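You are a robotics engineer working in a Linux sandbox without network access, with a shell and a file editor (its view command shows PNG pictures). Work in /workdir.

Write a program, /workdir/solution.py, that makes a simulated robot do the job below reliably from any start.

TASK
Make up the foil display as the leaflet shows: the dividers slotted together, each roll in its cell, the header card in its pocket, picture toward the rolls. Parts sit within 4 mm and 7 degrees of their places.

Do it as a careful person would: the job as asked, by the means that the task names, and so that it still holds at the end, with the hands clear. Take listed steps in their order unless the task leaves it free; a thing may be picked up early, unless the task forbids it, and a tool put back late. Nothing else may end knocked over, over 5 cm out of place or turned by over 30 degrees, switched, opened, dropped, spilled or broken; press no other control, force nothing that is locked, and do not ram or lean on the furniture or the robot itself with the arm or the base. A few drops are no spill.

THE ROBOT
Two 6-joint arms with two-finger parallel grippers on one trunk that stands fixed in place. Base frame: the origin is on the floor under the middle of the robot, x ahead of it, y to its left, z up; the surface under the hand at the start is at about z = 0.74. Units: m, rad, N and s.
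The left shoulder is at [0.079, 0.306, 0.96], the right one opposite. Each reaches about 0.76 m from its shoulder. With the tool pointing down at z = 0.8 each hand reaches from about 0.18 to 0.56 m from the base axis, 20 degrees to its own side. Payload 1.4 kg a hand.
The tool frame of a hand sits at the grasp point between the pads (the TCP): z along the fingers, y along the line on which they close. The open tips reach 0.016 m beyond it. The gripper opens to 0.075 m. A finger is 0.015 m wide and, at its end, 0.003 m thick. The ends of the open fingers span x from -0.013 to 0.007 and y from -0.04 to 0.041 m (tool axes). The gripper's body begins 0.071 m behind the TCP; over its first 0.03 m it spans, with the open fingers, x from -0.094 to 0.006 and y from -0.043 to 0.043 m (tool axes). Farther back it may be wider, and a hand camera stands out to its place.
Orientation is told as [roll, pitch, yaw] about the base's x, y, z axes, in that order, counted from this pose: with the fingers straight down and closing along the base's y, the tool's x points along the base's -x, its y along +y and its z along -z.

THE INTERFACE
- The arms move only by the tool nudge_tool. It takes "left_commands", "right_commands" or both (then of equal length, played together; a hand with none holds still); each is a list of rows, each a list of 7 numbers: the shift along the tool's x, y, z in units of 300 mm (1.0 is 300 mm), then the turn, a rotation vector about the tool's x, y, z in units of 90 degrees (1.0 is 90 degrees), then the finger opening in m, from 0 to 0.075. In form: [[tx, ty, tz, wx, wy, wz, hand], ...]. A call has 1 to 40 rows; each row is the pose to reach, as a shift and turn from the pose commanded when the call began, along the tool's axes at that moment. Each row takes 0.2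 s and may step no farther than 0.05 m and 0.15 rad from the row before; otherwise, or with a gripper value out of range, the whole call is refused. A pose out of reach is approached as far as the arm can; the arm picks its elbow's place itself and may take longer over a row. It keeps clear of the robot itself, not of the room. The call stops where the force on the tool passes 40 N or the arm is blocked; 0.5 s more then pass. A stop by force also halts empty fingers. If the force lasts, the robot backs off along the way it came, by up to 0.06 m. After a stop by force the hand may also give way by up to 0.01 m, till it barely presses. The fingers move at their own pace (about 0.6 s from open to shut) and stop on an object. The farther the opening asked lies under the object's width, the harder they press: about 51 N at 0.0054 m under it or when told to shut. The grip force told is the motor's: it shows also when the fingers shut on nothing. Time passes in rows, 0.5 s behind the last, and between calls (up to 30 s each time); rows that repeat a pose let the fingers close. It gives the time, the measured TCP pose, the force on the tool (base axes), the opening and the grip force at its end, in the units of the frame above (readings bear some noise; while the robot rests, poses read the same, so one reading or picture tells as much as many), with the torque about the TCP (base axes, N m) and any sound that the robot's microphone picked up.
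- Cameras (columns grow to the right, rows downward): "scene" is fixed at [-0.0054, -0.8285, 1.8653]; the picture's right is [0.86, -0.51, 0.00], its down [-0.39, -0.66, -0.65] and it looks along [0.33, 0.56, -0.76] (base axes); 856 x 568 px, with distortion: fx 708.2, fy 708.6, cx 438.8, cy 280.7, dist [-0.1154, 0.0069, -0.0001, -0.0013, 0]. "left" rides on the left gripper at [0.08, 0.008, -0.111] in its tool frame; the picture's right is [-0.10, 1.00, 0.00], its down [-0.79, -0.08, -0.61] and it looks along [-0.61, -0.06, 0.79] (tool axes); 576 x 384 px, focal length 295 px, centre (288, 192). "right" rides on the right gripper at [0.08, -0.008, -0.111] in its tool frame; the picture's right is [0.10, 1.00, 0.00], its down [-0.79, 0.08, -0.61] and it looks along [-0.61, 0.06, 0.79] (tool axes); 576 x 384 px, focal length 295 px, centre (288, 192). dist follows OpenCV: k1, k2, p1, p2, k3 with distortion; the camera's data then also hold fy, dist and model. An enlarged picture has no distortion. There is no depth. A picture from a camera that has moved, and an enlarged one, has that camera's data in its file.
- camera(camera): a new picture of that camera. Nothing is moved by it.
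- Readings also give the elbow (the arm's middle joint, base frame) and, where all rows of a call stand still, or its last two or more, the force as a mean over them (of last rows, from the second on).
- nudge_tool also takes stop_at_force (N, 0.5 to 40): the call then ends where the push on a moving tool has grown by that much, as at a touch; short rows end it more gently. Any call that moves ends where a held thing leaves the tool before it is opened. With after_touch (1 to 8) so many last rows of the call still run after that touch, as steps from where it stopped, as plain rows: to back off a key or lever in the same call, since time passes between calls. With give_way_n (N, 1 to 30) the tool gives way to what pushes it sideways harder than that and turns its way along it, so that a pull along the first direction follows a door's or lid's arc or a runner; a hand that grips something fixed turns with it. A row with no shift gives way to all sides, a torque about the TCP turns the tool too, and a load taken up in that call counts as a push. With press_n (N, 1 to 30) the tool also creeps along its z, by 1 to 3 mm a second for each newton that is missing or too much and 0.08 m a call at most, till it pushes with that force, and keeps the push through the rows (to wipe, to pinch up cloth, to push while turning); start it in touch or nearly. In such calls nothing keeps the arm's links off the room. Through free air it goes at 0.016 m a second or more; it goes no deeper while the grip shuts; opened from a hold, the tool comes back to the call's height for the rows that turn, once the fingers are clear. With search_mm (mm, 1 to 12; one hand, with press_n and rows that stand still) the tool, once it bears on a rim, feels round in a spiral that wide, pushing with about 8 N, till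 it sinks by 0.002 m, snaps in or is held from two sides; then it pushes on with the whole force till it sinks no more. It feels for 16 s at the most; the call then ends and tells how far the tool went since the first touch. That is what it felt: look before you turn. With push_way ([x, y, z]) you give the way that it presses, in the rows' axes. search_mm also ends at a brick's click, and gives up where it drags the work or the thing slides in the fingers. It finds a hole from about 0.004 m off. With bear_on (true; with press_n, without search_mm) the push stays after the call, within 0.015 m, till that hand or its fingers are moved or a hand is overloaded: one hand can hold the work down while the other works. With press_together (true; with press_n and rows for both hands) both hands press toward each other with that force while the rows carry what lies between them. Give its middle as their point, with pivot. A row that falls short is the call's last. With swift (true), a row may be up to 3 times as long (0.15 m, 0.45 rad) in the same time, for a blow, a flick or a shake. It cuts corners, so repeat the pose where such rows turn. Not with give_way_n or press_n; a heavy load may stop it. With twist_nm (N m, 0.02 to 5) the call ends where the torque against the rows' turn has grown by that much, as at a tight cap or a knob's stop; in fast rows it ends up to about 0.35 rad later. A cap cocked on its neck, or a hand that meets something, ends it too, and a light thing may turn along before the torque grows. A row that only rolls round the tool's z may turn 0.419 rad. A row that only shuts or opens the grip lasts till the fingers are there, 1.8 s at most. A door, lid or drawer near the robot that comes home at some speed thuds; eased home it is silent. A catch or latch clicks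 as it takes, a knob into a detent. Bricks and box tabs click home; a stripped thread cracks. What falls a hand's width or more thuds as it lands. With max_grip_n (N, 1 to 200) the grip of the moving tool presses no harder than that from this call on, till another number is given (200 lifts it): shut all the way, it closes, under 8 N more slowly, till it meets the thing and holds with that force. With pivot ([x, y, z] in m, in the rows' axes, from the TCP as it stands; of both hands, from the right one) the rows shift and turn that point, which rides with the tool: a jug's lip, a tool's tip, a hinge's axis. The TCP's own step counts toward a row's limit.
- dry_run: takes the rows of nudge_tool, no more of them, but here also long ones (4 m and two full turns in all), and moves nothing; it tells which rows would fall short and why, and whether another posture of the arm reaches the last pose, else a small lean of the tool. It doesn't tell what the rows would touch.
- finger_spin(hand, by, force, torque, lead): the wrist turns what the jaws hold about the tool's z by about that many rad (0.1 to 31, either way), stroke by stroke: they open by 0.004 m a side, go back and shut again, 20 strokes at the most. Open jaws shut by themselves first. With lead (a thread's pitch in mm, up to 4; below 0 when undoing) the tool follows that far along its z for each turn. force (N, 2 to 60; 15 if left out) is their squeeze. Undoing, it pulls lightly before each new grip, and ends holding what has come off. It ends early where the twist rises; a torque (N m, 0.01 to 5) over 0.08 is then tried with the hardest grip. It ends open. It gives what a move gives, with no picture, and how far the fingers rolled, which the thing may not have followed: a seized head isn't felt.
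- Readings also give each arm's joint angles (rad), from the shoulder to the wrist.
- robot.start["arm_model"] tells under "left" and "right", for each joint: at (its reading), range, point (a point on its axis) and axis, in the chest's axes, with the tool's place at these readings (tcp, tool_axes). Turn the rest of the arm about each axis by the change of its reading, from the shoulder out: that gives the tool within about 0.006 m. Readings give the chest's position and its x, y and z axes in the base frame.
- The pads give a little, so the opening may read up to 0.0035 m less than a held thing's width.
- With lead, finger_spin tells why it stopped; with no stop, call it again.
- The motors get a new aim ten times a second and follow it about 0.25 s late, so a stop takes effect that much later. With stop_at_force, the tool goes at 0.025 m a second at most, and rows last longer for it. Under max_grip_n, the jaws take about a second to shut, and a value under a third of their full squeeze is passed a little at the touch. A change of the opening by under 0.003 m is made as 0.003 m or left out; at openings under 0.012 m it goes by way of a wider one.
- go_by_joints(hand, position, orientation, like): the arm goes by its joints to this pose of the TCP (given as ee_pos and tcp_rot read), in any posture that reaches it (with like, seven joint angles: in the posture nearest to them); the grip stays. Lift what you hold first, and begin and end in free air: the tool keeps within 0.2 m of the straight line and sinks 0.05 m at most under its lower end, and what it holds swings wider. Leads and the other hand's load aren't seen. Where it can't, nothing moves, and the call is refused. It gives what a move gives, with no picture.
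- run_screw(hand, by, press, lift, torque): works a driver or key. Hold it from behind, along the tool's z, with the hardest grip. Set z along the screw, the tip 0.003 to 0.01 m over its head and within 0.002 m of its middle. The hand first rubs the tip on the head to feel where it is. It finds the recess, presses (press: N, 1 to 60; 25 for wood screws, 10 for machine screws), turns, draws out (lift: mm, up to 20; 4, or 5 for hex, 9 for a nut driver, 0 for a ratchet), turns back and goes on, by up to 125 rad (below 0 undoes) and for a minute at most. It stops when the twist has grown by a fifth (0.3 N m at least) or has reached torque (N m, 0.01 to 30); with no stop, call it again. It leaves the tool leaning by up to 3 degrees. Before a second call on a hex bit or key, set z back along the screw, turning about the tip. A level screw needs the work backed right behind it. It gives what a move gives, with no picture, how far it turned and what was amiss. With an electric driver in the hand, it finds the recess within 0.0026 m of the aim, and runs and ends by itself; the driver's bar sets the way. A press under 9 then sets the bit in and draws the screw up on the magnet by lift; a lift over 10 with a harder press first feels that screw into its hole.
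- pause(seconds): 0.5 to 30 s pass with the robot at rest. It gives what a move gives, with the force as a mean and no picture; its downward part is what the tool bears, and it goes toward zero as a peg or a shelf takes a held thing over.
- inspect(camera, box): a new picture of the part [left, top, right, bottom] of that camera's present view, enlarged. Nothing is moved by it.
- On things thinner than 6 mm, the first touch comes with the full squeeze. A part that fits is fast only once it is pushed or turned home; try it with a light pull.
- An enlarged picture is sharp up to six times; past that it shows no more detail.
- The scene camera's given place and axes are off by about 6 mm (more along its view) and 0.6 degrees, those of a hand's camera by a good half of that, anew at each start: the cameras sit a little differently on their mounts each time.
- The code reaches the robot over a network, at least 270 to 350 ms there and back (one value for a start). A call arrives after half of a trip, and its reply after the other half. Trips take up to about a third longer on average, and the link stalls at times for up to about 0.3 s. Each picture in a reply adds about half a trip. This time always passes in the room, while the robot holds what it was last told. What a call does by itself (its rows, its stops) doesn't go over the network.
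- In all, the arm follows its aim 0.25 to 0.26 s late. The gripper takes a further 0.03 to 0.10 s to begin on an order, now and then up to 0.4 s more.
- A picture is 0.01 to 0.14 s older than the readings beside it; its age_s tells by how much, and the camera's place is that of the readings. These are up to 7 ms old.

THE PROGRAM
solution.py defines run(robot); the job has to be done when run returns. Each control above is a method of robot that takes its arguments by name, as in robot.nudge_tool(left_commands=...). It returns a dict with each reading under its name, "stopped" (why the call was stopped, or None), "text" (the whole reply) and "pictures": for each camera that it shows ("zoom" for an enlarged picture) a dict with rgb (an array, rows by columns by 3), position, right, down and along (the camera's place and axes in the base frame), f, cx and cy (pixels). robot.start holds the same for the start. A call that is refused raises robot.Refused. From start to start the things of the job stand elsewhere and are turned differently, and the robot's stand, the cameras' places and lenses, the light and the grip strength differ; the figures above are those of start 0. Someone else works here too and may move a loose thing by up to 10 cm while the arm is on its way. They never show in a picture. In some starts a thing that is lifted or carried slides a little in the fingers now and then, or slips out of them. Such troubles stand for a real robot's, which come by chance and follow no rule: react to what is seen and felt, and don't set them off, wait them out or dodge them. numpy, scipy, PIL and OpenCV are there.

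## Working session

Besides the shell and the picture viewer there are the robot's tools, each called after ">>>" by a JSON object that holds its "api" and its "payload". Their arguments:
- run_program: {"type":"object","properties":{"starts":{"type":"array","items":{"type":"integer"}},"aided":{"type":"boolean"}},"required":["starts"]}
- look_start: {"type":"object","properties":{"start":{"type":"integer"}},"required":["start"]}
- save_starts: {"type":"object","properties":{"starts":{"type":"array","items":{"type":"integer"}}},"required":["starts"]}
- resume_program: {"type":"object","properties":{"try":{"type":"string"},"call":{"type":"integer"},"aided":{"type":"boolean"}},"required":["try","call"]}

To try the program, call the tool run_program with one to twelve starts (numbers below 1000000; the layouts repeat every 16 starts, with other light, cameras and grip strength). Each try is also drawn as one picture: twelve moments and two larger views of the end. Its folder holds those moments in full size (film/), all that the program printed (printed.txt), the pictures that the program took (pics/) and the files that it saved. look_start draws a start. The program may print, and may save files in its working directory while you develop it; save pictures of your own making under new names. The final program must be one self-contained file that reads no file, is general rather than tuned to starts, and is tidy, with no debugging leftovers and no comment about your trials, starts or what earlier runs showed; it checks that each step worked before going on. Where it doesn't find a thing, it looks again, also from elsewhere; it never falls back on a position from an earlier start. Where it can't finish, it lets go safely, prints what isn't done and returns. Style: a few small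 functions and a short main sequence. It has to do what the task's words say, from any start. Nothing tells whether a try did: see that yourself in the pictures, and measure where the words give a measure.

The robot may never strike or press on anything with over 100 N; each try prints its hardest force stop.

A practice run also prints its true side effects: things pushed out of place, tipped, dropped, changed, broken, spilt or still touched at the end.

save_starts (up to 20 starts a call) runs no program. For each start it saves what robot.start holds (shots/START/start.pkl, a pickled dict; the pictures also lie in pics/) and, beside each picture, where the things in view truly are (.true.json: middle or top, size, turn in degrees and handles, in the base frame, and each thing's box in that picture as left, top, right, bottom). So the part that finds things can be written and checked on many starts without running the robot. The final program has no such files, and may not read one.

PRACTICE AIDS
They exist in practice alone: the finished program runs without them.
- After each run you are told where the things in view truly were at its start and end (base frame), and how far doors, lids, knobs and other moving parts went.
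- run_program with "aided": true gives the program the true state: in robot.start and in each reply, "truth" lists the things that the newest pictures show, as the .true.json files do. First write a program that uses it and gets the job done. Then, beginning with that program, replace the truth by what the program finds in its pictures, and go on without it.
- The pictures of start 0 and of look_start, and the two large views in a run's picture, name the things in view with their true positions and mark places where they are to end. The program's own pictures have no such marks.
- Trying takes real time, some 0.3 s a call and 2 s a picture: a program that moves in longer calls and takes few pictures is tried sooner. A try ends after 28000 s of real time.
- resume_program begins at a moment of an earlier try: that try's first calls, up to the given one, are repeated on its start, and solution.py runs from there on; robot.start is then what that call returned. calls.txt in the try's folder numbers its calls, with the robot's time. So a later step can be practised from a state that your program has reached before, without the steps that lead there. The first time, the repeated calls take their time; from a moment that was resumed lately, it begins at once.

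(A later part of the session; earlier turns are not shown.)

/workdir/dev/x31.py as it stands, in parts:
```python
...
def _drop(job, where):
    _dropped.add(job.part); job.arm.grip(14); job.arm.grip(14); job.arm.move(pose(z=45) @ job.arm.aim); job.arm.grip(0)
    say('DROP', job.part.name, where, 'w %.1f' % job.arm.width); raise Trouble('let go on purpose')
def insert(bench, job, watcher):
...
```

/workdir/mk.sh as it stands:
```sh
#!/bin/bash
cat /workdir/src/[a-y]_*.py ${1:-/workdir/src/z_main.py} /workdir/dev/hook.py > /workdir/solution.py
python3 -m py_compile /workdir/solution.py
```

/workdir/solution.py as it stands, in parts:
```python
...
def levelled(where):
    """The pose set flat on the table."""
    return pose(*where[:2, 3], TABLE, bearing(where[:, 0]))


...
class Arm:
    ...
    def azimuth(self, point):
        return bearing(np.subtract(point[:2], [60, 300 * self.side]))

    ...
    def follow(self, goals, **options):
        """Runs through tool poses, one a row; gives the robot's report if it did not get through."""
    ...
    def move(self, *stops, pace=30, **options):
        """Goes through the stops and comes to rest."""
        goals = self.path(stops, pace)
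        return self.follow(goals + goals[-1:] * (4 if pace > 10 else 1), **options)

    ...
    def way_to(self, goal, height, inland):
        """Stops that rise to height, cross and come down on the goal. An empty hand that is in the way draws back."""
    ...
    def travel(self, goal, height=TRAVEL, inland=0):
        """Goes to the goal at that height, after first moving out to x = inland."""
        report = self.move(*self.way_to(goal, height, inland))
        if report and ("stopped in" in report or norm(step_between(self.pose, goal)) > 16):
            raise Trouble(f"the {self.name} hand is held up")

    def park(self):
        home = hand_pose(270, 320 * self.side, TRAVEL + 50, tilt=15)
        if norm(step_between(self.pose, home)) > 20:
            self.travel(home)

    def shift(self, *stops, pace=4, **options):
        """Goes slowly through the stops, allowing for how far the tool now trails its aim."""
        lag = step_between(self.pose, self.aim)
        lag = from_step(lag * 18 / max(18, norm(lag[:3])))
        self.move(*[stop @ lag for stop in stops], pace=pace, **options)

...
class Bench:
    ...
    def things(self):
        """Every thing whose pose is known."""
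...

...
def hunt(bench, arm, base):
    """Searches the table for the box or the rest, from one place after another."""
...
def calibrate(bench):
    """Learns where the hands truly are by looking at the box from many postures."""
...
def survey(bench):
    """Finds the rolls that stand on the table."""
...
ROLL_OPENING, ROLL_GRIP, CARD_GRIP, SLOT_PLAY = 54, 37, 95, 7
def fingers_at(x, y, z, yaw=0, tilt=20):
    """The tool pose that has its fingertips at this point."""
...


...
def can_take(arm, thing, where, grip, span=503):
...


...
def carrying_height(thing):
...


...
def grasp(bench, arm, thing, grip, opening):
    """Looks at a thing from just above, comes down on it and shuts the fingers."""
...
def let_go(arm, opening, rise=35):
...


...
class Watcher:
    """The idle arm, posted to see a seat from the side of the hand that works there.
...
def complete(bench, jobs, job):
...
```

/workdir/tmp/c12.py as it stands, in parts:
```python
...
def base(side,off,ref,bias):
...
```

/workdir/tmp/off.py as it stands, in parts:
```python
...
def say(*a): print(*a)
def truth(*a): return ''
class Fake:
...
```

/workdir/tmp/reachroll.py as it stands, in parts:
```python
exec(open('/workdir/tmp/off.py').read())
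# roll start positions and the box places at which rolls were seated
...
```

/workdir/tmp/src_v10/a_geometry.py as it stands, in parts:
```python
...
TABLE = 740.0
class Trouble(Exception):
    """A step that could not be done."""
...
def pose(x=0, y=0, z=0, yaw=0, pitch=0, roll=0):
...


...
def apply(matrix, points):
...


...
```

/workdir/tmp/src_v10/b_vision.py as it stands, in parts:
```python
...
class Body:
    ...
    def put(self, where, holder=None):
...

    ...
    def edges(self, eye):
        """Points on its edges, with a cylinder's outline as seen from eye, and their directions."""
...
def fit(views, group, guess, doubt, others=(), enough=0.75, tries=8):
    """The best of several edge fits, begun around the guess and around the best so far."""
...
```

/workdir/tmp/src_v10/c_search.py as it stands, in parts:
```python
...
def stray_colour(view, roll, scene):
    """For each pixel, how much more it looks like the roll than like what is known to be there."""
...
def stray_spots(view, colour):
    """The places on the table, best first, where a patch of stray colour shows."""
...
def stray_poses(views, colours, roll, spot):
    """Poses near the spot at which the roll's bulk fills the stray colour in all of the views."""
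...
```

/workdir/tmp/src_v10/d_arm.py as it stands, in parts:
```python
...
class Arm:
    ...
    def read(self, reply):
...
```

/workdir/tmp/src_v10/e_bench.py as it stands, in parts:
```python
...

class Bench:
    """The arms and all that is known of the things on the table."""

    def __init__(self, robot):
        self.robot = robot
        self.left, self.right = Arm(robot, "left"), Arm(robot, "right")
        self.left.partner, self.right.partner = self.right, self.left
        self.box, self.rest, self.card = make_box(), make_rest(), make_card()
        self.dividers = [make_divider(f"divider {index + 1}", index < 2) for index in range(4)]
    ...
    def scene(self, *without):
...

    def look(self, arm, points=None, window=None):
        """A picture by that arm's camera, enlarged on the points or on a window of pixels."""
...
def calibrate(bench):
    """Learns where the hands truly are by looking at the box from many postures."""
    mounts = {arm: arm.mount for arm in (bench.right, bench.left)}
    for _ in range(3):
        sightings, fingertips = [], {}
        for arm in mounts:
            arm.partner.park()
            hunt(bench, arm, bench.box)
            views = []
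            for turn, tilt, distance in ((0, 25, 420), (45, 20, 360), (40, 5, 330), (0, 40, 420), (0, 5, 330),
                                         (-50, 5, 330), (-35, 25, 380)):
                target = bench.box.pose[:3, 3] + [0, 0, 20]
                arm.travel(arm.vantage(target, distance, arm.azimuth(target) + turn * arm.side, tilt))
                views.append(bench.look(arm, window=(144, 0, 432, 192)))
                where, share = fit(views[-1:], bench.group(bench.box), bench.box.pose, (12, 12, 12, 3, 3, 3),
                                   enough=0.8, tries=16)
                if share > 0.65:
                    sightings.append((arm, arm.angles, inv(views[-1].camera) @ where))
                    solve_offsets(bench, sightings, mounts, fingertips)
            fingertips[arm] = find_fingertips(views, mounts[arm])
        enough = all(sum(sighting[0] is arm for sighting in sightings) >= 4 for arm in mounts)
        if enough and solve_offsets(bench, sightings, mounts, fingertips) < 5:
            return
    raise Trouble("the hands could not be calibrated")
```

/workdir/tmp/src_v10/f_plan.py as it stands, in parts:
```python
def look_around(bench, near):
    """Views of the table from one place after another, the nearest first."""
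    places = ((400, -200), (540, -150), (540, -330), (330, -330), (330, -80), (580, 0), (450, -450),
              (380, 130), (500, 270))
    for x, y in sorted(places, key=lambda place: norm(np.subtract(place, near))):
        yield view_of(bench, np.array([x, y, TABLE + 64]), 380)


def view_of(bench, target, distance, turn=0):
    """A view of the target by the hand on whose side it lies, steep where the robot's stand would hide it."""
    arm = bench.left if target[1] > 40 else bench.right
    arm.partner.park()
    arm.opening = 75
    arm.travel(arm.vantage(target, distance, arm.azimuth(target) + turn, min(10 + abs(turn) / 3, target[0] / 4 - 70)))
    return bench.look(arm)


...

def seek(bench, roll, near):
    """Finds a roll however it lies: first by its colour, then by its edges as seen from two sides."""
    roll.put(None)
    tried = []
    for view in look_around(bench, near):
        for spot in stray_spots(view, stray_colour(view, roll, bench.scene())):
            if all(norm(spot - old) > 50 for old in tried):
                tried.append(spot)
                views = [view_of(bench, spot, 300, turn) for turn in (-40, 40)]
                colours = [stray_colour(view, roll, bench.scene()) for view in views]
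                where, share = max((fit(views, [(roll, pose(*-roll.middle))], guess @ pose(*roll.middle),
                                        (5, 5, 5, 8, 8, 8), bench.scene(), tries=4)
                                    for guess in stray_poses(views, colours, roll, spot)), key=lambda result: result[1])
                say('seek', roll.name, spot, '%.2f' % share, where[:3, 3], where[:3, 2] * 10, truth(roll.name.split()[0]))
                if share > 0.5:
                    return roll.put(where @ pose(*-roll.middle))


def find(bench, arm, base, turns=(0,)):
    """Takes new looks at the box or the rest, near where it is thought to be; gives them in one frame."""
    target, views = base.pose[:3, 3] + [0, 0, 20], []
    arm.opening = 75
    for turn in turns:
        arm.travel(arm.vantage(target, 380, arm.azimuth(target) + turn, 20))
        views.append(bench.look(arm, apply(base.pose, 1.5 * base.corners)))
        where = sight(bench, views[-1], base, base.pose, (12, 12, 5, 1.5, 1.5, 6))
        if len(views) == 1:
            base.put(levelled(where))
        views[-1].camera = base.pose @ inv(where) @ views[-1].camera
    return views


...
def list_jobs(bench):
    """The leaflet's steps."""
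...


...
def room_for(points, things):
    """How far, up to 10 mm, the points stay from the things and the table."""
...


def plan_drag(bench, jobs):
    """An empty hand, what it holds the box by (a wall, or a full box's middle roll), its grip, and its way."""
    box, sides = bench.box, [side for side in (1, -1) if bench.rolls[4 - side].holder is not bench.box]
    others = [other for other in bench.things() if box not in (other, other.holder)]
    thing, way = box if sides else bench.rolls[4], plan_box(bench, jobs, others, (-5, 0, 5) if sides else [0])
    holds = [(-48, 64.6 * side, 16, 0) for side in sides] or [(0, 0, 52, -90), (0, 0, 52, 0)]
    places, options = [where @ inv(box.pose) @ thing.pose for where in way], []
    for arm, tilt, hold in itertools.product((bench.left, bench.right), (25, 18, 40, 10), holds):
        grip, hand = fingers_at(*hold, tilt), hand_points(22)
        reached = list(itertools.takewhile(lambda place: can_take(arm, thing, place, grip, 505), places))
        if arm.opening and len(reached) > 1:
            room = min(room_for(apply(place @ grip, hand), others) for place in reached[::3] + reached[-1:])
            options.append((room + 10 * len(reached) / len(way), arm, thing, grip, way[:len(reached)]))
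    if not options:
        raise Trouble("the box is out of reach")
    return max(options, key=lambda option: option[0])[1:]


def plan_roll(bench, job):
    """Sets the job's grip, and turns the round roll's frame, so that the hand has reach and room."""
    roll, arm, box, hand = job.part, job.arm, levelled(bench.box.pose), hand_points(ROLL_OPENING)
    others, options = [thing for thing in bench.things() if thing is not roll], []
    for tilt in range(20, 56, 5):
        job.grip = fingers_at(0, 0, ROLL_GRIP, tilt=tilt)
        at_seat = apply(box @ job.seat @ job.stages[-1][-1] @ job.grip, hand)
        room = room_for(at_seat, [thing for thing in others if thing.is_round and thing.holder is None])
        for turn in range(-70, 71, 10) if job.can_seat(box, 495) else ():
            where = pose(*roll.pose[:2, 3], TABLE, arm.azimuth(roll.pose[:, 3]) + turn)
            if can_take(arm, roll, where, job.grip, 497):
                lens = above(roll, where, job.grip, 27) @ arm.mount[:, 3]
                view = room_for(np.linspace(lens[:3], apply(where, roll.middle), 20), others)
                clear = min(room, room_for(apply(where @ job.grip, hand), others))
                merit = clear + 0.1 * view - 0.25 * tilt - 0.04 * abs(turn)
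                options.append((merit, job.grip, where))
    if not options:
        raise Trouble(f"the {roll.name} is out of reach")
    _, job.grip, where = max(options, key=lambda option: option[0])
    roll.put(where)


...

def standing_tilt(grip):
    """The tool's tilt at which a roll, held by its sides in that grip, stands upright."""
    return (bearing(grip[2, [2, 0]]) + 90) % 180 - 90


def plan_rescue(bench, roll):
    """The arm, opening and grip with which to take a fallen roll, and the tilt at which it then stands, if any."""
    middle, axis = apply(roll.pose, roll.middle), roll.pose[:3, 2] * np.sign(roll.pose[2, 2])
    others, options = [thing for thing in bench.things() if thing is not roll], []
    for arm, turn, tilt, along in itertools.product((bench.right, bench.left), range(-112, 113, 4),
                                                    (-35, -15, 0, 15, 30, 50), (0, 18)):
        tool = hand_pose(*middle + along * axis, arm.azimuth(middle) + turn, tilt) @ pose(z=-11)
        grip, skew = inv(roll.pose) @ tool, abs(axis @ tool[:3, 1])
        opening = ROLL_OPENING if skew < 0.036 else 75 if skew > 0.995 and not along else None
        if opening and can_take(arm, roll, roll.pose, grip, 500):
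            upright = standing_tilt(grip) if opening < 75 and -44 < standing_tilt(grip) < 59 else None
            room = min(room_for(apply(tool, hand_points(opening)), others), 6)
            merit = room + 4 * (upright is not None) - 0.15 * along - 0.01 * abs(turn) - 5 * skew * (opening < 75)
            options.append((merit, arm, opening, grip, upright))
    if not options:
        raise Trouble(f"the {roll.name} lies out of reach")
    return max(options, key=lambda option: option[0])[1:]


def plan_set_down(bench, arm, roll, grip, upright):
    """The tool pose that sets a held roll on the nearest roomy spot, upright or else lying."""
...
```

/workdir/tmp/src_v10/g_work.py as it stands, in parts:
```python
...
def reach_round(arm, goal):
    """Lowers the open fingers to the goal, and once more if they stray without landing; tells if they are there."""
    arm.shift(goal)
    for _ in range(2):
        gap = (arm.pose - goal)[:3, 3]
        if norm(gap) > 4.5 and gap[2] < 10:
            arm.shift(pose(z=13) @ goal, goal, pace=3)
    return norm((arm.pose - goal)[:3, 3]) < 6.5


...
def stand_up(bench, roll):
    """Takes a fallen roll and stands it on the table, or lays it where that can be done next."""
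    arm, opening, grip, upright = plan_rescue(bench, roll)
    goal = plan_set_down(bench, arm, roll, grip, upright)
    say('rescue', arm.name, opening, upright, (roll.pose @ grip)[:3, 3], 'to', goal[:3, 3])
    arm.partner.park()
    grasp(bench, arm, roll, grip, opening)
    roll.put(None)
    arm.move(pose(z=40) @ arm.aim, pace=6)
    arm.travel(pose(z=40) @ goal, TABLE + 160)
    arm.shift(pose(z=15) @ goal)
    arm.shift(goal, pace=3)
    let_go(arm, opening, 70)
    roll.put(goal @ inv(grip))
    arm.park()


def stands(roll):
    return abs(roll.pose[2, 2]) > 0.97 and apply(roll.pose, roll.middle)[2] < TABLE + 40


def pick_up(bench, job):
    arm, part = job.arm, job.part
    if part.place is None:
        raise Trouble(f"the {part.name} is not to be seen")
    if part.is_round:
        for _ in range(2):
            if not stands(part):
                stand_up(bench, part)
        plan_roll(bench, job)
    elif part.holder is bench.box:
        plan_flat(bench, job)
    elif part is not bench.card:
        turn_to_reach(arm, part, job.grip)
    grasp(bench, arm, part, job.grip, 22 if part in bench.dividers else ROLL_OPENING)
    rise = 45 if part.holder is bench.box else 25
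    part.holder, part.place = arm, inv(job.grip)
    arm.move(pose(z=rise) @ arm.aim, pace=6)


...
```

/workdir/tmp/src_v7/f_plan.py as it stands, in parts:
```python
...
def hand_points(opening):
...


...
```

```bash
cd /workdir; python3 - <<'E'
def sub(f,a,b):
    s=open(f).read();assert s.count(a)==1,(f,a,s.count(a));open(f,'w').write(s.replace(a,b))
f='src/f_plan.py'
sub(f,'''        yield view_of(bench, np.array([x, y, TABLE + 64]), 380)


def view_of(bench, target, distance, turn=0):
    """A view of the target by the hand on whose side it lies, steep where the robot's stand would hide it."""
''','''        yield bench.look(face(bench, np.array([x, y, TABLE + 64]), 380))


def face(bench, target, distance, turn=0):
    """Aims the camera on the target's side at it, steeply where the robot's stand would hide it; gives the arm."""
''')
sub(f,'''target[0] / 4 - 70)))
    return bench.look(arm)
''','''target[0] / 4 - 70)))
    return arm
''')
s=open(f).read();i=s.index('def seek(bench, roll, near):');j=s.index('def find(bench, arm, base')
s=s[:i]+'''def examine(bench, roll, spot):
    """Looks at a spot from two sides; gives the roll's likeliest pose there, and how well the close-ups bear it out."""
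    views, close_ups, group, others = [], [], [(roll, pose(*-roll.middle))], bench.scene()
    for turn in (-40, 40):
        arm = face(bench, spot, 300, turn)
        views.append(bench.look(arm))
        close_ups.append(bench.look(arm, window=CLOSE_UP))
    guesses = stray_poses(views, [stray_colour(view, roll, others) for view in views], roll, spot)
    where, share = max((fit(views, group, guess @ pose(*roll.middle), (5, 5, 5, 8, 8, 8), others, tries=4)
                        for guess in guesses), key=lambda result: result[1])
    shares = [fit([view], group, where, (8, 8, 8, 3, 3, 3), others, tries=4)[1] for view in close_ups]
    say('seek', roll.name, spot, '%.2f' % share, where[:3, 3], where[:3, 2] * 10, truth(roll.name.split()[0]), 'close %.2f %.2f' % tuple(shares))
    return where @ pose(*-roll.middle), max(share, np.mean(shares))


def seek(bench, roll, near):
    """Finds a roll however it lies: first by its colour, then by its edges."""
    roll.put(None)
    tried = []
    for view in look_around(bench, near):
        for spot in stray_spots(view, stray_colour(view, roll, bench.scene())):
            if all(norm(spot - old) > 50 for old in tried):
                tried.append(spot)
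                where, share = examine(bench, roll, spot)
                if share > 0.5:
                    return roll.put(where)


'''+s[j:]
open(f,'w').write(s)
sub(f,'''    """Sets the job's grip, and turns the round roll's frame, so that the hand has reach and room."""''',
'''    """Sets the job's grip and turns the round roll's frame for reach and room; tells whether that can be done."""''')
sub(f,'''    if not options:
        raise Trouble(f"the {roll.name} is out of reach")
    _, job.grip, where = max(options, key=lambda option: option[0])
    roll.put(where)
''','''    if options:
        _, job.grip, where = max(options, key=lambda option: option[0])
        roll.put(where)
    return bool(options)
''')
sub(f,'''    """The arm, opening and grip with which to take a fallen roll, and the tilt at which it then stands, if any."""''',
'''    """The arm, opening and grip with which to take a stray roll, and the tilt at which it then stands, if any."""''')
sub(f,'(-35, -15, 0, 15, 30, 50), (0, 18)):','(-35, -15, 0, 15, 30, 50, 63), (0, 18)):')
sub(f,'-44 < standing_tilt(grip) < 59','-44 < standing_tilt(grip) < 59 + 6 * stands(roll)')
g='src/g_work.py'
sub(g,'''def stands(roll):
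    return abs(roll.pose[2, 2]) > 0.97 and apply(roll.pose, roll.middle)[2] < TABLE + 40


''','')
sub(f,'''def standing_tilt(grip):''','''def stands(roll):
    return abs(roll.pose[2, 2]) > 0.97 and apply(roll.pose, roll.middle)[2] < TABLE + 40


def standing_tilt(grip):''')
sub(g,'''    """Takes a fallen roll and stands it on the table, or lays it where that can be done next."""''','''    """Takes a fallen or far roll and stands it near by, or lays it where that can be done next."""''')
sub(g,'''def pick_up(bench, job):''','''def make_ready(bench, job):
    """Sees to it that a roll stands where one grip takes it all the way to its cell."""
    for _ in range(3):
        if stands(job.part) and plan_roll(bench, job):
            return
        stand_up(bench, job.part)
    raise Trouble(f"the {job.part.name} does not stand within reach")


def pick_up(bench, job):''')
sub(g,'''        for _ in range(2):
            if not stands(part):
                stand_up(bench, part)
        plan_roll(bench, job)
''','''        make_ready(bench, job)
''')
e='src/e_bench.py'
sub(e,'window=(144, 0, 432, 192)','window=CLOSE_UP')
sub(e,'''class Bench:''','''CLOSE_UP = (144, 0, 432, 192)


class Bench:''')
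E
grep -n view_of src/*; cat > tmp/t2.py <<'E'
exec(open('/workdir/tmp/off.py').read())
import warnings;warnings.simplefilter('ignore')
b=Bench(Fake(114));J=list_jobs(b);b.box.put(pose(372,121,TABLE));b.rest.put(pose(420,300,TABLE,10));j=J[12];r=j.part
for y in range(150,-501,-100):
    row=[]
    for x in range(640,801,20):
        r.put(pose(x,y,TABLE))
        if plan_roll(b,j): row.append('  ok   ');continue
        try:
            arm,op,g,up=plan_rescue(b,r);goal=plan_set_down(b,arm,r,g,up);z=apply(g,[0,0,16])[2];room=room_for(apply(r.pose@g,hand_points(op)),[]);r.put(goal@inv(g))
            row.append('%s%d/%d%s%d'%(arm.name[0],up,z,'+' if plan_roll(b,j) else '!',room))
        except Trouble as t: row.append('  --   ')
    print(y,*row)
E
time python3 tmp/t2.py
```

```text
150 l50/28+10 l50/28+10 l50/28+10 l50/28+10 l63/47+10 l63/47+10 l63/47+10   --      --   
50 l50/28+10 l50/28+10 l50/28+10 l63/47+10 l63/47+10   --      --      --      --   
-50   ok      ok    r50/28+10 r63/47+10 r63/47+10   --      --      --      --   
-150   ok      ok      ok    r50/28+10 r63/47+10 r63/47+10 r63/47+10   --      --   
-250   ok      ok      ok      ok    r50/28+10 r63/47+10 r63/47+10   --      --   
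-350   ok      ok      ok      ok    r50/28+10 r63/47+10 r63/47+10   --      --   
-450   ok      ok      ok      ok    r63/47+10 r63/47+10 r63/47+10   --      --   
real	0m59.299s
user	0m52.893s
sys	0m3.756s
```

```bash
cd /workdir; cat > dev/x32.py <<'E'

_rng = np.random.default_rng()
_plan = {}
_pick_up, _put_in = pick_up, put_in
def _kind(part):
    if part not in _plan: _plan[part] = _rng.choice(['drop', 'far', 'near'], p=[.5, .3, .2]) if part.is_round else None
    return _plan[part]
def pick_up(bench, job):
    roll, arm = job.part, job.arm
    if _kind(roll) in ('far', 'near') and roll.place is not None and stands(roll):
        far = _plan[roll] == 'far'; _plan[roll] = 'done'; old = roll.pose; others = [t for t in bench.things() if t is not roll]
        for _ in range(400):
            grip = fingers_at(0, 0, 47, tilt=63) if far else fingers_at(0, 0, 40, tilt=_rng.uniform(15, 50))
            a = _rng.uniform(0, 6.283); xy = [_rng.uniform(660, 706), _rng.uniform(-420, 20)] if far else old[:2, 3] + _rng.uniform(50, 100) * np.array([np.cos(a), np.sin(a)])
            here = pose(*old[:2, 3], TABLE, arm.azimuth(old[:, 3]) + _rng.uniform(-50, 50)); there = pose(*xy, TABLE, arm.azimuth(xy) + _rng.uniform(-40, 40) * (not far))
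            if 265 < xy[0] < 706 and xy[1] > -450 and all(can_take(arm, roll, w, grip, 500) and room_for(apply(w @ grip, hand_points(60)), others) > 6 for w in (here, there)) \
                    and room_for(apply(there, roll.points) + [0, 0, 12], others) > 9:
                roll.put(here); grasp(bench, arm, roll, grip, ROLL_OPENING); arm.move(pose(z=40) @ arm.aim, pace=6)
                arm.travel(pose(z=40) @ there @ grip, TABLE + 160); arm.shift(pose(z=15) @ there @ grip); arm.shift(pose(z=1) @ there @ grip, pace=3); let_go(arm, 60, 70)
                roll.put(old); say('MOVED', roll.name, old[:2, 3], np.array(xy)); break
    _pick_up(bench, job)
def put_in(bench, job):
    if _kind(job.part) == 'drop':
        _plan[job.part] = 'done'; arm = job.arm
        Watcher(bench, job)
        path = arm.path(arm.way_to(bench.box.pose @ job.seat @ pose(z=15) @ job.entry @ job.grip, carrying_height(job.part), 440), 30)
        k = _rng.integers(1, len(path) + 1); arm.follow(path[:k]); arm.opening = 50; arm.follow((path[k:] + path[-1:] * 3)[:3]); arm.grip(0)
        say('DROP', job.part.name, k, len(path), arm.pose[:3, 3]); raise Trouble('let go on purpose')
    _put_in(bench, job)
def run(robot):
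    bench = Bench(robot); jobs = list_jobs(bench)
    calibrate(bench); hunt(bench, bench.left, bench.rest)
    bench.homes = {base: levelled(base.pose) for base in (bench.rest, bench.box)}
    bench.left.park(); survey(bench)
    for arm, own_jobs in itertools.groupby(jobs[:13], lambda job: job.arm):
        arm.partner.park()
        for job in own_jobs:
            say('JOB', job.part.name)
            try: complete(bench, jobs, job)
            except Trouble as t: say('GAVE UP', t); print('GAVE UP', t); job.is_done = True; job.part.put(None)
    bench.left.park(); bench.right.park()
E
./mk.sh dev/x32.py && python3 -c "
import runpy,os;os.chdir('/tmp');g=runpy.run_path('/workdir/solution.py');print(g['run'])"; cat tmp/ev.sh
```

```text
<function run at 0x7fe176f8efc0>
#!/bin/bash
grep -E "${2:-JOB|TROUBLE|seat|TEXT|seek|rescue|push|Error|mv }" /workdir/runs/$1/log.txt | grep -v "None \['stops so far" | sed 's/  */ /g; s/\[ /[/g' | cut -c1-${3:-170}
```

>>> {"api": "run_program", "payload": {"starts": [114,110,103], "aided": true}}

```text
start 114: the program ran to its end; ended at 3549 s after 1895 calls; force stops 0; side effects: none; picture: runs/067_start114/film.png
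truly, at the start (base frame, m): display box middle [0.492, -0.02, 0.762], turned -126.0 degrees; slotted divider middle [0.465, 0.206, 0.766], turned -98.0 degrees; slotted divider middle [0.509, 0.2, 0.766], turned -98.0 degrees; slotted divider middle [0.554, 0.193, 0.766], turned -98.0 degrees; slotted divider middle [0.598, 0.187, 0.766], turned -98.0 degrees; header card middle [0.64, 0.181, 0.821], turned -98.0 degrees; gold foil roll middle [0.519, -0.313, 0.772], turned -112.0 degrees; silver foil roll middle [0.355, -0.126, 0.772], turned -119.0 degrees; orange foil roll middle [0.616, -0.237, 0.772], turned -83.0 degrees; red foil roll middle [0.328, -0.201, 0.772], turned -96.0 degrees; pink foil roll middle [0.666, -0.041, 0.772], turned -101.0 degrees; purple foil roll middle [0.423, -0.161, 0.772], turned -110.0 degrees; blue foil roll middle [0.384, -0.243, 0.772], turned -95.0 degrees; green foil roll middle [0.594, -0.331, 0.772], turned -54.0 degrees; black foil roll middle [0.643, -0.138, 0.772], turned -58.0 degrees; small letter t block middle [0.42, 0.54, 0.752], turned -98.0 degrees
truly, at the end (base frame, m): display box middle [0.409, 0.047, 0.762], turned -95.0 degrees; slotted divider middle [0.383, 0.133, 0.788], turned -150.0 degrees; slotted divider middle [0.384, 0.048, 0.764], turned -95.0 degrees; slotted divider middle [0.354, 0.137, 0.787], turned -46.0 degrees; slotted divider middle [0.381, 0.151, 0.774], turned -27.0 degrees; header card middle [0.514, 0.197, 0.821], turned -99.0 degrees; gold foil roll middle [0.322, -0.337, 0.772], turned -85.0 degrees; silver foil roll middle [0.637, -0.066, 0.758], turned 14.0 degrees; orange foil roll middle [0.442, 0.0, 0.776], turned -82.0 degrees; red foil roll middle [0.439, 0.084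, 0.762], turned -95.0 degrees; pink foil roll middle [0.411, 0.045, 0.776], turned -107.0 degrees; purple foil roll middle [0.402, 0.003, 0.776], turned -65.0 degrees; blue foil roll middle [0.35, 0.026, 0.791], turned -70.0 degrees; green foil roll middle [0.363, 0.06, 0.776], turned -20.0 degrees; black foil roll middle [0.384, -0.06, 0.758], turned -5.0 degrees; slotted rest middle [0.425, 0.211, 0.749], turned -99.0 degrees
Trying again: let go on purpose.
Trying again: the silver roll is not where it was.
Trying again: let go on purpose.
Trying again: the orange roll is not where it was.
Trying again: let go on purpose.
Trying again: the box is not where it was.
Trying again: the box is not where it was.
Trying again: the orange roll does not go in.
Trying again: the red roll is not where it was.
Trying again: the fingers do not get round the red roll.
Trying again: the red roll is not to be seen.
Trying again: let go on purpose.
Trying again: the box is not where it was.
Trying again: the box is not where it was.
GAVE UP the red roll could not be put in
Trying again: the pink roll is not where it was.
Trying again: the purple roll is not where it was.
Trying again: let go on purpose.
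Trying again: the box is not to be seen.
Trying again: the box is not to be seen.
Trying again: the box is not to be seen.
Trying again: the box is not where it was.
Trying again: the box is not to be seen.
GAVE UP the blue roll could not be put in
Trying again: let go on purpose.
Trying again: the box is not to be seen.
Trying again: the box is not to be seen.
Trying again: the box is not to be seen.
Trying again: the box is not where it was.
Trying again: the box is not to be seen.
GAVE UP the green roll could not be put in
Trying again: let go on purpose.
Trying again: the box is not to be seen.
Trying again: the box is not to be seen.
Trying again: the box is not to be seen.
Trying again: the box is not to be seen.
Trying again: the box is not to be seen.
GAVE UP the black roll could not be put in

start 110: the program ran to its end; ended at 3685 s after 2089 calls; force stops 0; side effects: none; picture: runs/067_start110/film.png
truly, at the start (base frame, m): display box middle [0.578, 0.012, 0.762], turned -117.0 degrees; slotted divider middle [0.418, 0.285, 0.766], turned -119.0 degrees; slotted divider middle [0.458, 0.263, 0.766], turned -119.0 degrees; slotted divider middle [0.497, 0.241, 0.766], turned -119.0 degrees; slotted divider middle [0.536, 0.22, 0.766], turned -119.0 degrees; header card middle [0.574, 0.199, 0.821], turned -119.0 degrees; gold foil roll middle [0.532, -0.343, 0.772], turned -117.0 degrees; silver foil roll middle [0.367, -0.155, 0.772], turned -114.0 degrees; orange foil roll middle [0.705, -0.119, 0.772], turned -86.0 degrees; red foil roll middle [0.365, -0.244, 0.772], turned -95.0 degrees; pink foil roll middle [0.645, -0.141, 0.772], turned -74.0 degrees; purple foil roll middle [0.609, -0.244, 0.772], turned -91.0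 degrees; blue foil roll middle [0.47, -0.252, 0.772], turned -62.0 degrees; green foil roll middle [0.672, -0.286, 0.772], turned -96.0 degrees; black foil roll middle [0.518, -0.175, 0.772], turned -105.0 degrees; small letter t block middle [0.42, 0.54, 0.752], turned -98.0 degrees
truly, at the end (base frame, m): display box middle [0.398, 0.089, 0.762], turned -95.0 degrees; slotted divider middle [0.415, 0.088, 0.764], turned 85.0 degrees; slotted divider middle [0.372, 0.091, 0.764], turned 85.0 degrees; slotted divider middle [0.392, 0.068, 0.764], turned 176.0 degrees; slotted divider middle [0.395, 0.11, 0.764], turned -3.0 degrees; header card middle [0.521, 0.229, 0.821], turned -118.0 degrees; gold foil roll middle [0.441, 0.13, 0.776], turned -76.0 degrees; silver foil roll middle [0.208, -0.056, 0.078], turned -141.0 degrees; orange foil roll middle [0.431, 0.046, 0.776], turned -130.0 degrees; red foil roll middle [0.398, 0.132, 0.776], turned -65.0 degrees; pink foil roll middle [0.394, 0.091, 0.776], turned -105.0 degrees; purple foil roll middle [0.39, 0.045, 0.776], turned -66.0 degrees; blue foil roll middle [0.354, 0.133, 0.776], turned -169.0 degrees; green foil roll middle [0.441, -0.275, 0.758], turned 6.0 degrees; black foil roll middle [0.346, 0.05, 0.776], turned -75.0 degrees; slotted rest middle [0.438, 0.275, 0.749], turned -118.0 degrees
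Trying again: the gold roll is not where it was.
Trying again: let go on purpose.
Trying again: the silver roll is not to be seen.
Trying again: the silver roll is not to be seen.
Trying again: the silver roll is not to be seen.
Trying again: the silver roll is not to be seen.
Trying again: the silver roll is not to be seen.
GAVE UP the silver roll could not be put in
Trying again: let go on purpose.
Trying again: the fingers do not get round the red roll.
Trying again: let go on purpose.
Trying again: the purple roll is not where it was.
Trying again: the purple roll is not where it was.
Trying again: let go on purpose.
Trying again: the blue roll is not where it was.
Trying again: let go on purpose.
Trying again: something slipped from the right hand.
Trying again: the green roll is not where it was.
Trying again: the green roll is not where it was.
Trying again: the green roll is not where it was.
Trying again: the green roll is not where it was.
GAVE UP the green roll could not be put in
Trying again: the black roll is not where it was.

start 103: the program ran to its end; ended at 2063 s after 1150 calls; force stops 0; side effects: none; picture: runs/067_start103/film.png
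truly, at the start (base frame, m): display box middle [0.469, 0.037, 0.762], turned -106.0 degrees; slotted divider middle [0.434, 0.282, 0.766], turned -64.0 degrees; slotted divider middle [0.475, 0.301, 0.766], turned -64.0 degrees; slotted divider middle [0.515, 0.321, 0.766], turned -64.0 degrees; slotted divider middle [0.556, 0.341, 0.766], turned -64.0 degrees; header card middle [0.594, 0.36, 0.821], turned -64.0 degrees; gold foil roll middle [0.508, -0.239, 0.772], turned -90.0 degrees; silver foil roll middle [0.33, -0.119, 0.772], turned -98.0 degrees; orange foil roll middle [0.594, -0.192, 0.772], turned -63.0 degrees; red foil roll middle [0.32, -0.196, 0.772], turned -71.0 degrees; pink foil roll middle [0.604, -0.124, 0.772], turned -79.0 degrees; purple foil roll middle [0.486, -0.166, 0.772], turned -93.0 degrees; blue foil roll middle [0.391, -0.126, 0.772], turned -90.0 degrees; green foil roll middle [0.45, -0.271, 0.772], turned -96.0 degrees; black foil roll middle [0.485, -0.102, 0.772], turned -109.0 degrees; small letter t block middle [0.37, 0.59, 0.752], turned -98.0 degrees
truly, at the end (base frame, m): display box middle [0.446, 0.07, 0.762], turned -86.0 degrees; slotted divider middle [0.463, 0.071, 0.764], turned -86.0 degrees; slotted divider middle [0.42, 0.068, 0.764], turned -86.0 degrees; slotted divider middle [0.443, 0.048, 0.764], turned 5.0 degrees; slotted divider middle [0.441, 0.091, 0.764], turned 5.0 degrees; header card middle [0.549, 0.337, 0.821], turned -64.0 degrees; gold foil roll middle [0.483, 0.117, 0.776], turned -178.0 degrees; silver foil roll middle [0.484, 0.071, 0.776], turned -86.0 degrees; orange foil roll middle [0.487, 0.03, 0.776], turned -61.0 degrees; red foil roll middle [0.439, 0.112, 0.776],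 turned -90.0 degrees; pink foil roll middle [0.441, 0.069, 0.776], turned -92.0 degrees; purple foil roll middle [0.445, 0.027, 0.776], turned -86.0 degrees; blue foil roll middle [0.396, 0.109, 0.776], turned -96.0 degrees; green foil roll middle [0.398, 0.065, 0.776], turned -152.0 degrees; black foil roll middle [0.402, 0.023, 0.776], turned 138.0 degrees; slotted rest middle [0.463, 0.296, 0.749], turned -64.0 degrees
Trying again: let go on purpose.
Trying again: let go on purpose.
Trying again: the orange roll is not where it was.
Trying again: the red roll is not where it was.
Trying again: let go on purpose.
Trying again: the purple roll is not where it was.
Trying again: the blue roll is not where it was.
Trying again: let go on purpose.
Trying again: let go on purpose.
Trying again: the black roll is not where it was.
```

```bash
cd /workdir; tmp/ev.sh 067_start114 "JOB|TROUBLE|seat|TEXT|seek|rescue|DROP|MOVED|grasped|STUCK|GAVE" 210 | sed -n '14,75p'
```

```text
[286] seat divider 4 0.95 [-0.3 0.6 0.4 -0.4 -0.1 0.6]
[288] JOB gold roll
[295] grasped gold roll w 35.3 [1.7 -2.2 -0.1 0.3 -0.2 0.2]
[303] DROP gold roll 13 18 [448.5 40.1 891.5]
[303] TROUBLE let go on purpose
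[320] seat gold roll 0.19 [0.1 0.7 -3.7 -1. 0.6 -0. ]
[350] grasped gold roll w 36.0 [-1.5 -0.7 0.2 -0.1 -0.2 -0.1]
[372] seat gold roll 0.83 [0.9 -0.1 -0.4 0.1 0.2 -0. ]
[372] JOB silver roll
[376] TROUBLE the silver roll is not where it was
[393] seat silver roll 0.20 [0. -0.2 -1.4 0.5 -0.1 -0. ]
[423] grasped silver roll w 36.0 [-0.5 0.6 0.9 0.1 -0.2 -0.3]
[431] DROP silver roll 11 15 [445.8 27.6 888.2]
[431] TROUBLE let go on purpose
[448] seat silver roll 0.22 [0.5 0.3 -3.2 -0.6 2.9 -0. ]
[486] seek silver roll [746.5 -238. 765. ] 0.14 [665.5 -195.9 855.7] [-3.8 -0.1 -9.3] [('silver fo', array([637., -66., 758.]), 13.0, 90)] close 0.00 0.00
[494] seek silver roll [749.5 -111.3 765. ] 0.03 [692.9 -168.2 849.5] [3.8 2.4 8.9] [('silver fo', array([637., -66., 758.]), 13.0, 90)] close 0.00 0.00
[505] seek silver roll [638.4 -58.8 765. ] 0.28 [705.9 -143.6 833.2] [5.9 -1.2 8. ] [('silver fo', array([637., -66., 758.]), 13.0, 90)] close 0.23 0.07
[522] seek silver roll [307.8 -215.1 765. ] 0.67 [322.1 -206.1 775.5] [0. -0.1 -10. ] [('silver fo', array([637., -66., 758.]), 13.0, 90)] close 0.67 0.64
[529] grasped silver roll w 36.0 [-0.7 0.4 1. 0.3 -0.2 0.2]
[560] seat silver roll 0.57 [0.4 -0.4 -0.5 1. 0.8 -0. ]
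[560] JOB orange roll
[564] TROUBLE the orange roll is not where it was
[581] seat orange roll 0.15 [0.1 0.2 -4.7 -0.6 0.9 0. ]
[611] grasped orange roll w 35.0 [-7.2 2.6 -2.8 -0.6 -1.1 -0.5]
[619] DROP orange roll 6 6 [441.9 -14.8 880.4]
[619] TROUBLE let go on purpose
[636] seat orange roll 0.14 [-0.3 0.1 -0.8 -0.1 -1.3 0. ]
[670] seek orange roll [405.8 -129.5 765. ] 0.74 [393.9 -120.6 756.4] [9. -4.3 0.2] [('orange fo', array([460., -1., 795.]), -68.0, 58)] close 0.93 0.90
[670] rescue left 54 -41.23110544340911 [386.2 -117.2 763.5] to [340. -100. 782.7]
[679] grasped orange roll w 35.0 [0.1 0.2 1.2 -0.1 -0.1 0. ]
[696] grasped orange roll w 35.7 [-0.1 -1.3 1.8 -0.2 0.2 0.1]
[714] TROUBLE the box is not where it was
[737] TROUBLE the box is not where it was
[761] TEXT None ['right hand out of reach, approached as far as the arm can: row 29 (row 29: joint 4 at its end (1 is at the shoulder); short by 0.003 m and 0.017 rad)']
[765] TEXT None ['right hand out of reach, approached as far as the arm can: row 18 (row 18: joint 4 at its end (1 is at the shoulder); short by 0.003 m and 0.035 rad)']
[769] TEXT None ['right hand out of reach, approached as far as the arm can: row 3 (row 3: joint 4 at its end (1 is at the shoulder); short by 0.004 m and 0.017 rad)']
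[773] TEXT None ['right hand out of reach, approached as far as the arm can: row 4 (row 4: joint 4 at its end (1 is at the shoulder); short by 0.004 m and 0.017 rad)']
[777] TEXT None ['right hand out of reach, approached as far as the arm can: row 3 (row 3: joint 4 at its end (1 is at the shoulder); short by 0.003 m and 0.017 rad)']
[781] TEXT None ['right hand out of reach, approached as far as the arm can: row 4 (row 4: joint 4 at its end (1 is at the shoulder); short by 0.006 m and 0.0 rad)']
[783] TEXT None ['right hand out of reach, approached as far as the arm can: row 2 (row 2: joint 4 at its end (1 is at the shoulder); short by 0.003 m and 0.0 rad)']
[787] TEXT None ['right hand out of reach, approached as far as the arm can: row 3 (row 3: joint 4 at its end (1 is at the shoulder); short by 0.004 m and 0.017 rad)']
[791] TEXT None ['right hand out of reach, approached as far as the arm can: row 3 (row 3: joint 4 at its end (1 is at the shoulder); short by 0.004 m and 0.017 rad)']
[795] TEXT None ['right hand out of reach, approached as far as the arm can: row 3 (row 3: joint 4 at its end (1 is at the shoulder); short by 0.004 m and 0.017 rad)']
[799] TEXT None ['right hand out of reach, approached as far as the arm can: row 2 (row 2: joint 4 at its end (1 is at the shoulder); short by 0.003 m and 0.0 rad)']
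[803] TEXT None ['right hand out of reach, approached as far as the arm can: row 3 (row 3: joint 4 at its end (1 is at the shoulder); short by 0.004 m and 0.017 rad)']
[807] TEXT None ['right hand out of reach, approached as far as the arm can: row 3 (row 3: joint 4 at its end (1 is at the shoulder); short by 0.004 m and 0.017 rad)']
[811] TEXT None ['right hand out of reach, approached as far as the arm can: row 3 (row 3: joint 4 at its end (1 is at the shoulder); short by 0.003 m and 0.017 rad)']
[815] TEXT None ['right hand out of reach, approached as far as the arm can: row 3 (row 3: joint 4 at its end (1 is at the shoulder); short by 0.007 m and 0.0 rad)']
[817] TEXT None ['right hand out of reach, approached as far as the arm can: row 2 (row 2: joint 4 at its end (1 is at the shoulder); short by 0.003 m and 0.0 rad)']
[821] TEXT None ['right hand out of reach, approached as far as the arm can: row 2 (row 2: joint 4 at its end (1 is at the shoulder); short by 0.003 m and 0.0 rad)']
[825] TEXT None ['right hand out of reach, approached as far as the arm can: row 3 (row 3: joint 4 at its end (1 is at the shoulder); short by 0.003 m and 0.017 rad)']
[829] TEXT None ['right hand out of reach, approached as far as the arm can: row 3 (row 3: joint 4 at its end (1 is at the shoulder); short by 0.004 m and 0.017 rad)']
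[833] TEXT None ['right hand out of reach, approached as far as the arm can: row 3 (row 3: joint 4 at its end (1 is at the shoulder); short by 0.004 m and 0.017 rad)']
[837] TEXT None ['right hand out of reach, approached as far as the arm can: row 3 (row 3: joint 4 at its end (1 is at the shoulder); short by 0.004 m and 0.017 rad)']
[841] TEXT None ['right hand out of reach, approached as far as the arm can: row 3 (row 3: joint 4 at its end (1 is at the shoulder); short by 0.004 m and 0.017 rad)']
[845] TEXT None ['right hand out of reach, approached as far as the arm can: row 3 (row 3: joint 4 at its end (1 is at the shoulder); short by 0.004 m and 0.017 rad)']
[849] TEXT None ['right hand out of reach, approached as far as the arm can: row 3 (row 3: joint 4 at its end (1 is at the shoulder); short by 0.006 m and 0.0 rad)']
[850] TROUBLE the orange roll does not go in
[874] seat orange roll 0.10 [0.2 0.1 -0. -0.2 0.6 0. ]
[910] seek orange roll [518.9 44.3 765. ] 0.90 [495.7 34.1 794.9] [-6.3 -4.6 -6.2] [('orange fo', array([498., 32., 795.]), -58.0, 52)] close 0.94 0.86
[910] rescue left 54 None [507.2 42.4 817. ] to [310. -100. 769.]
```

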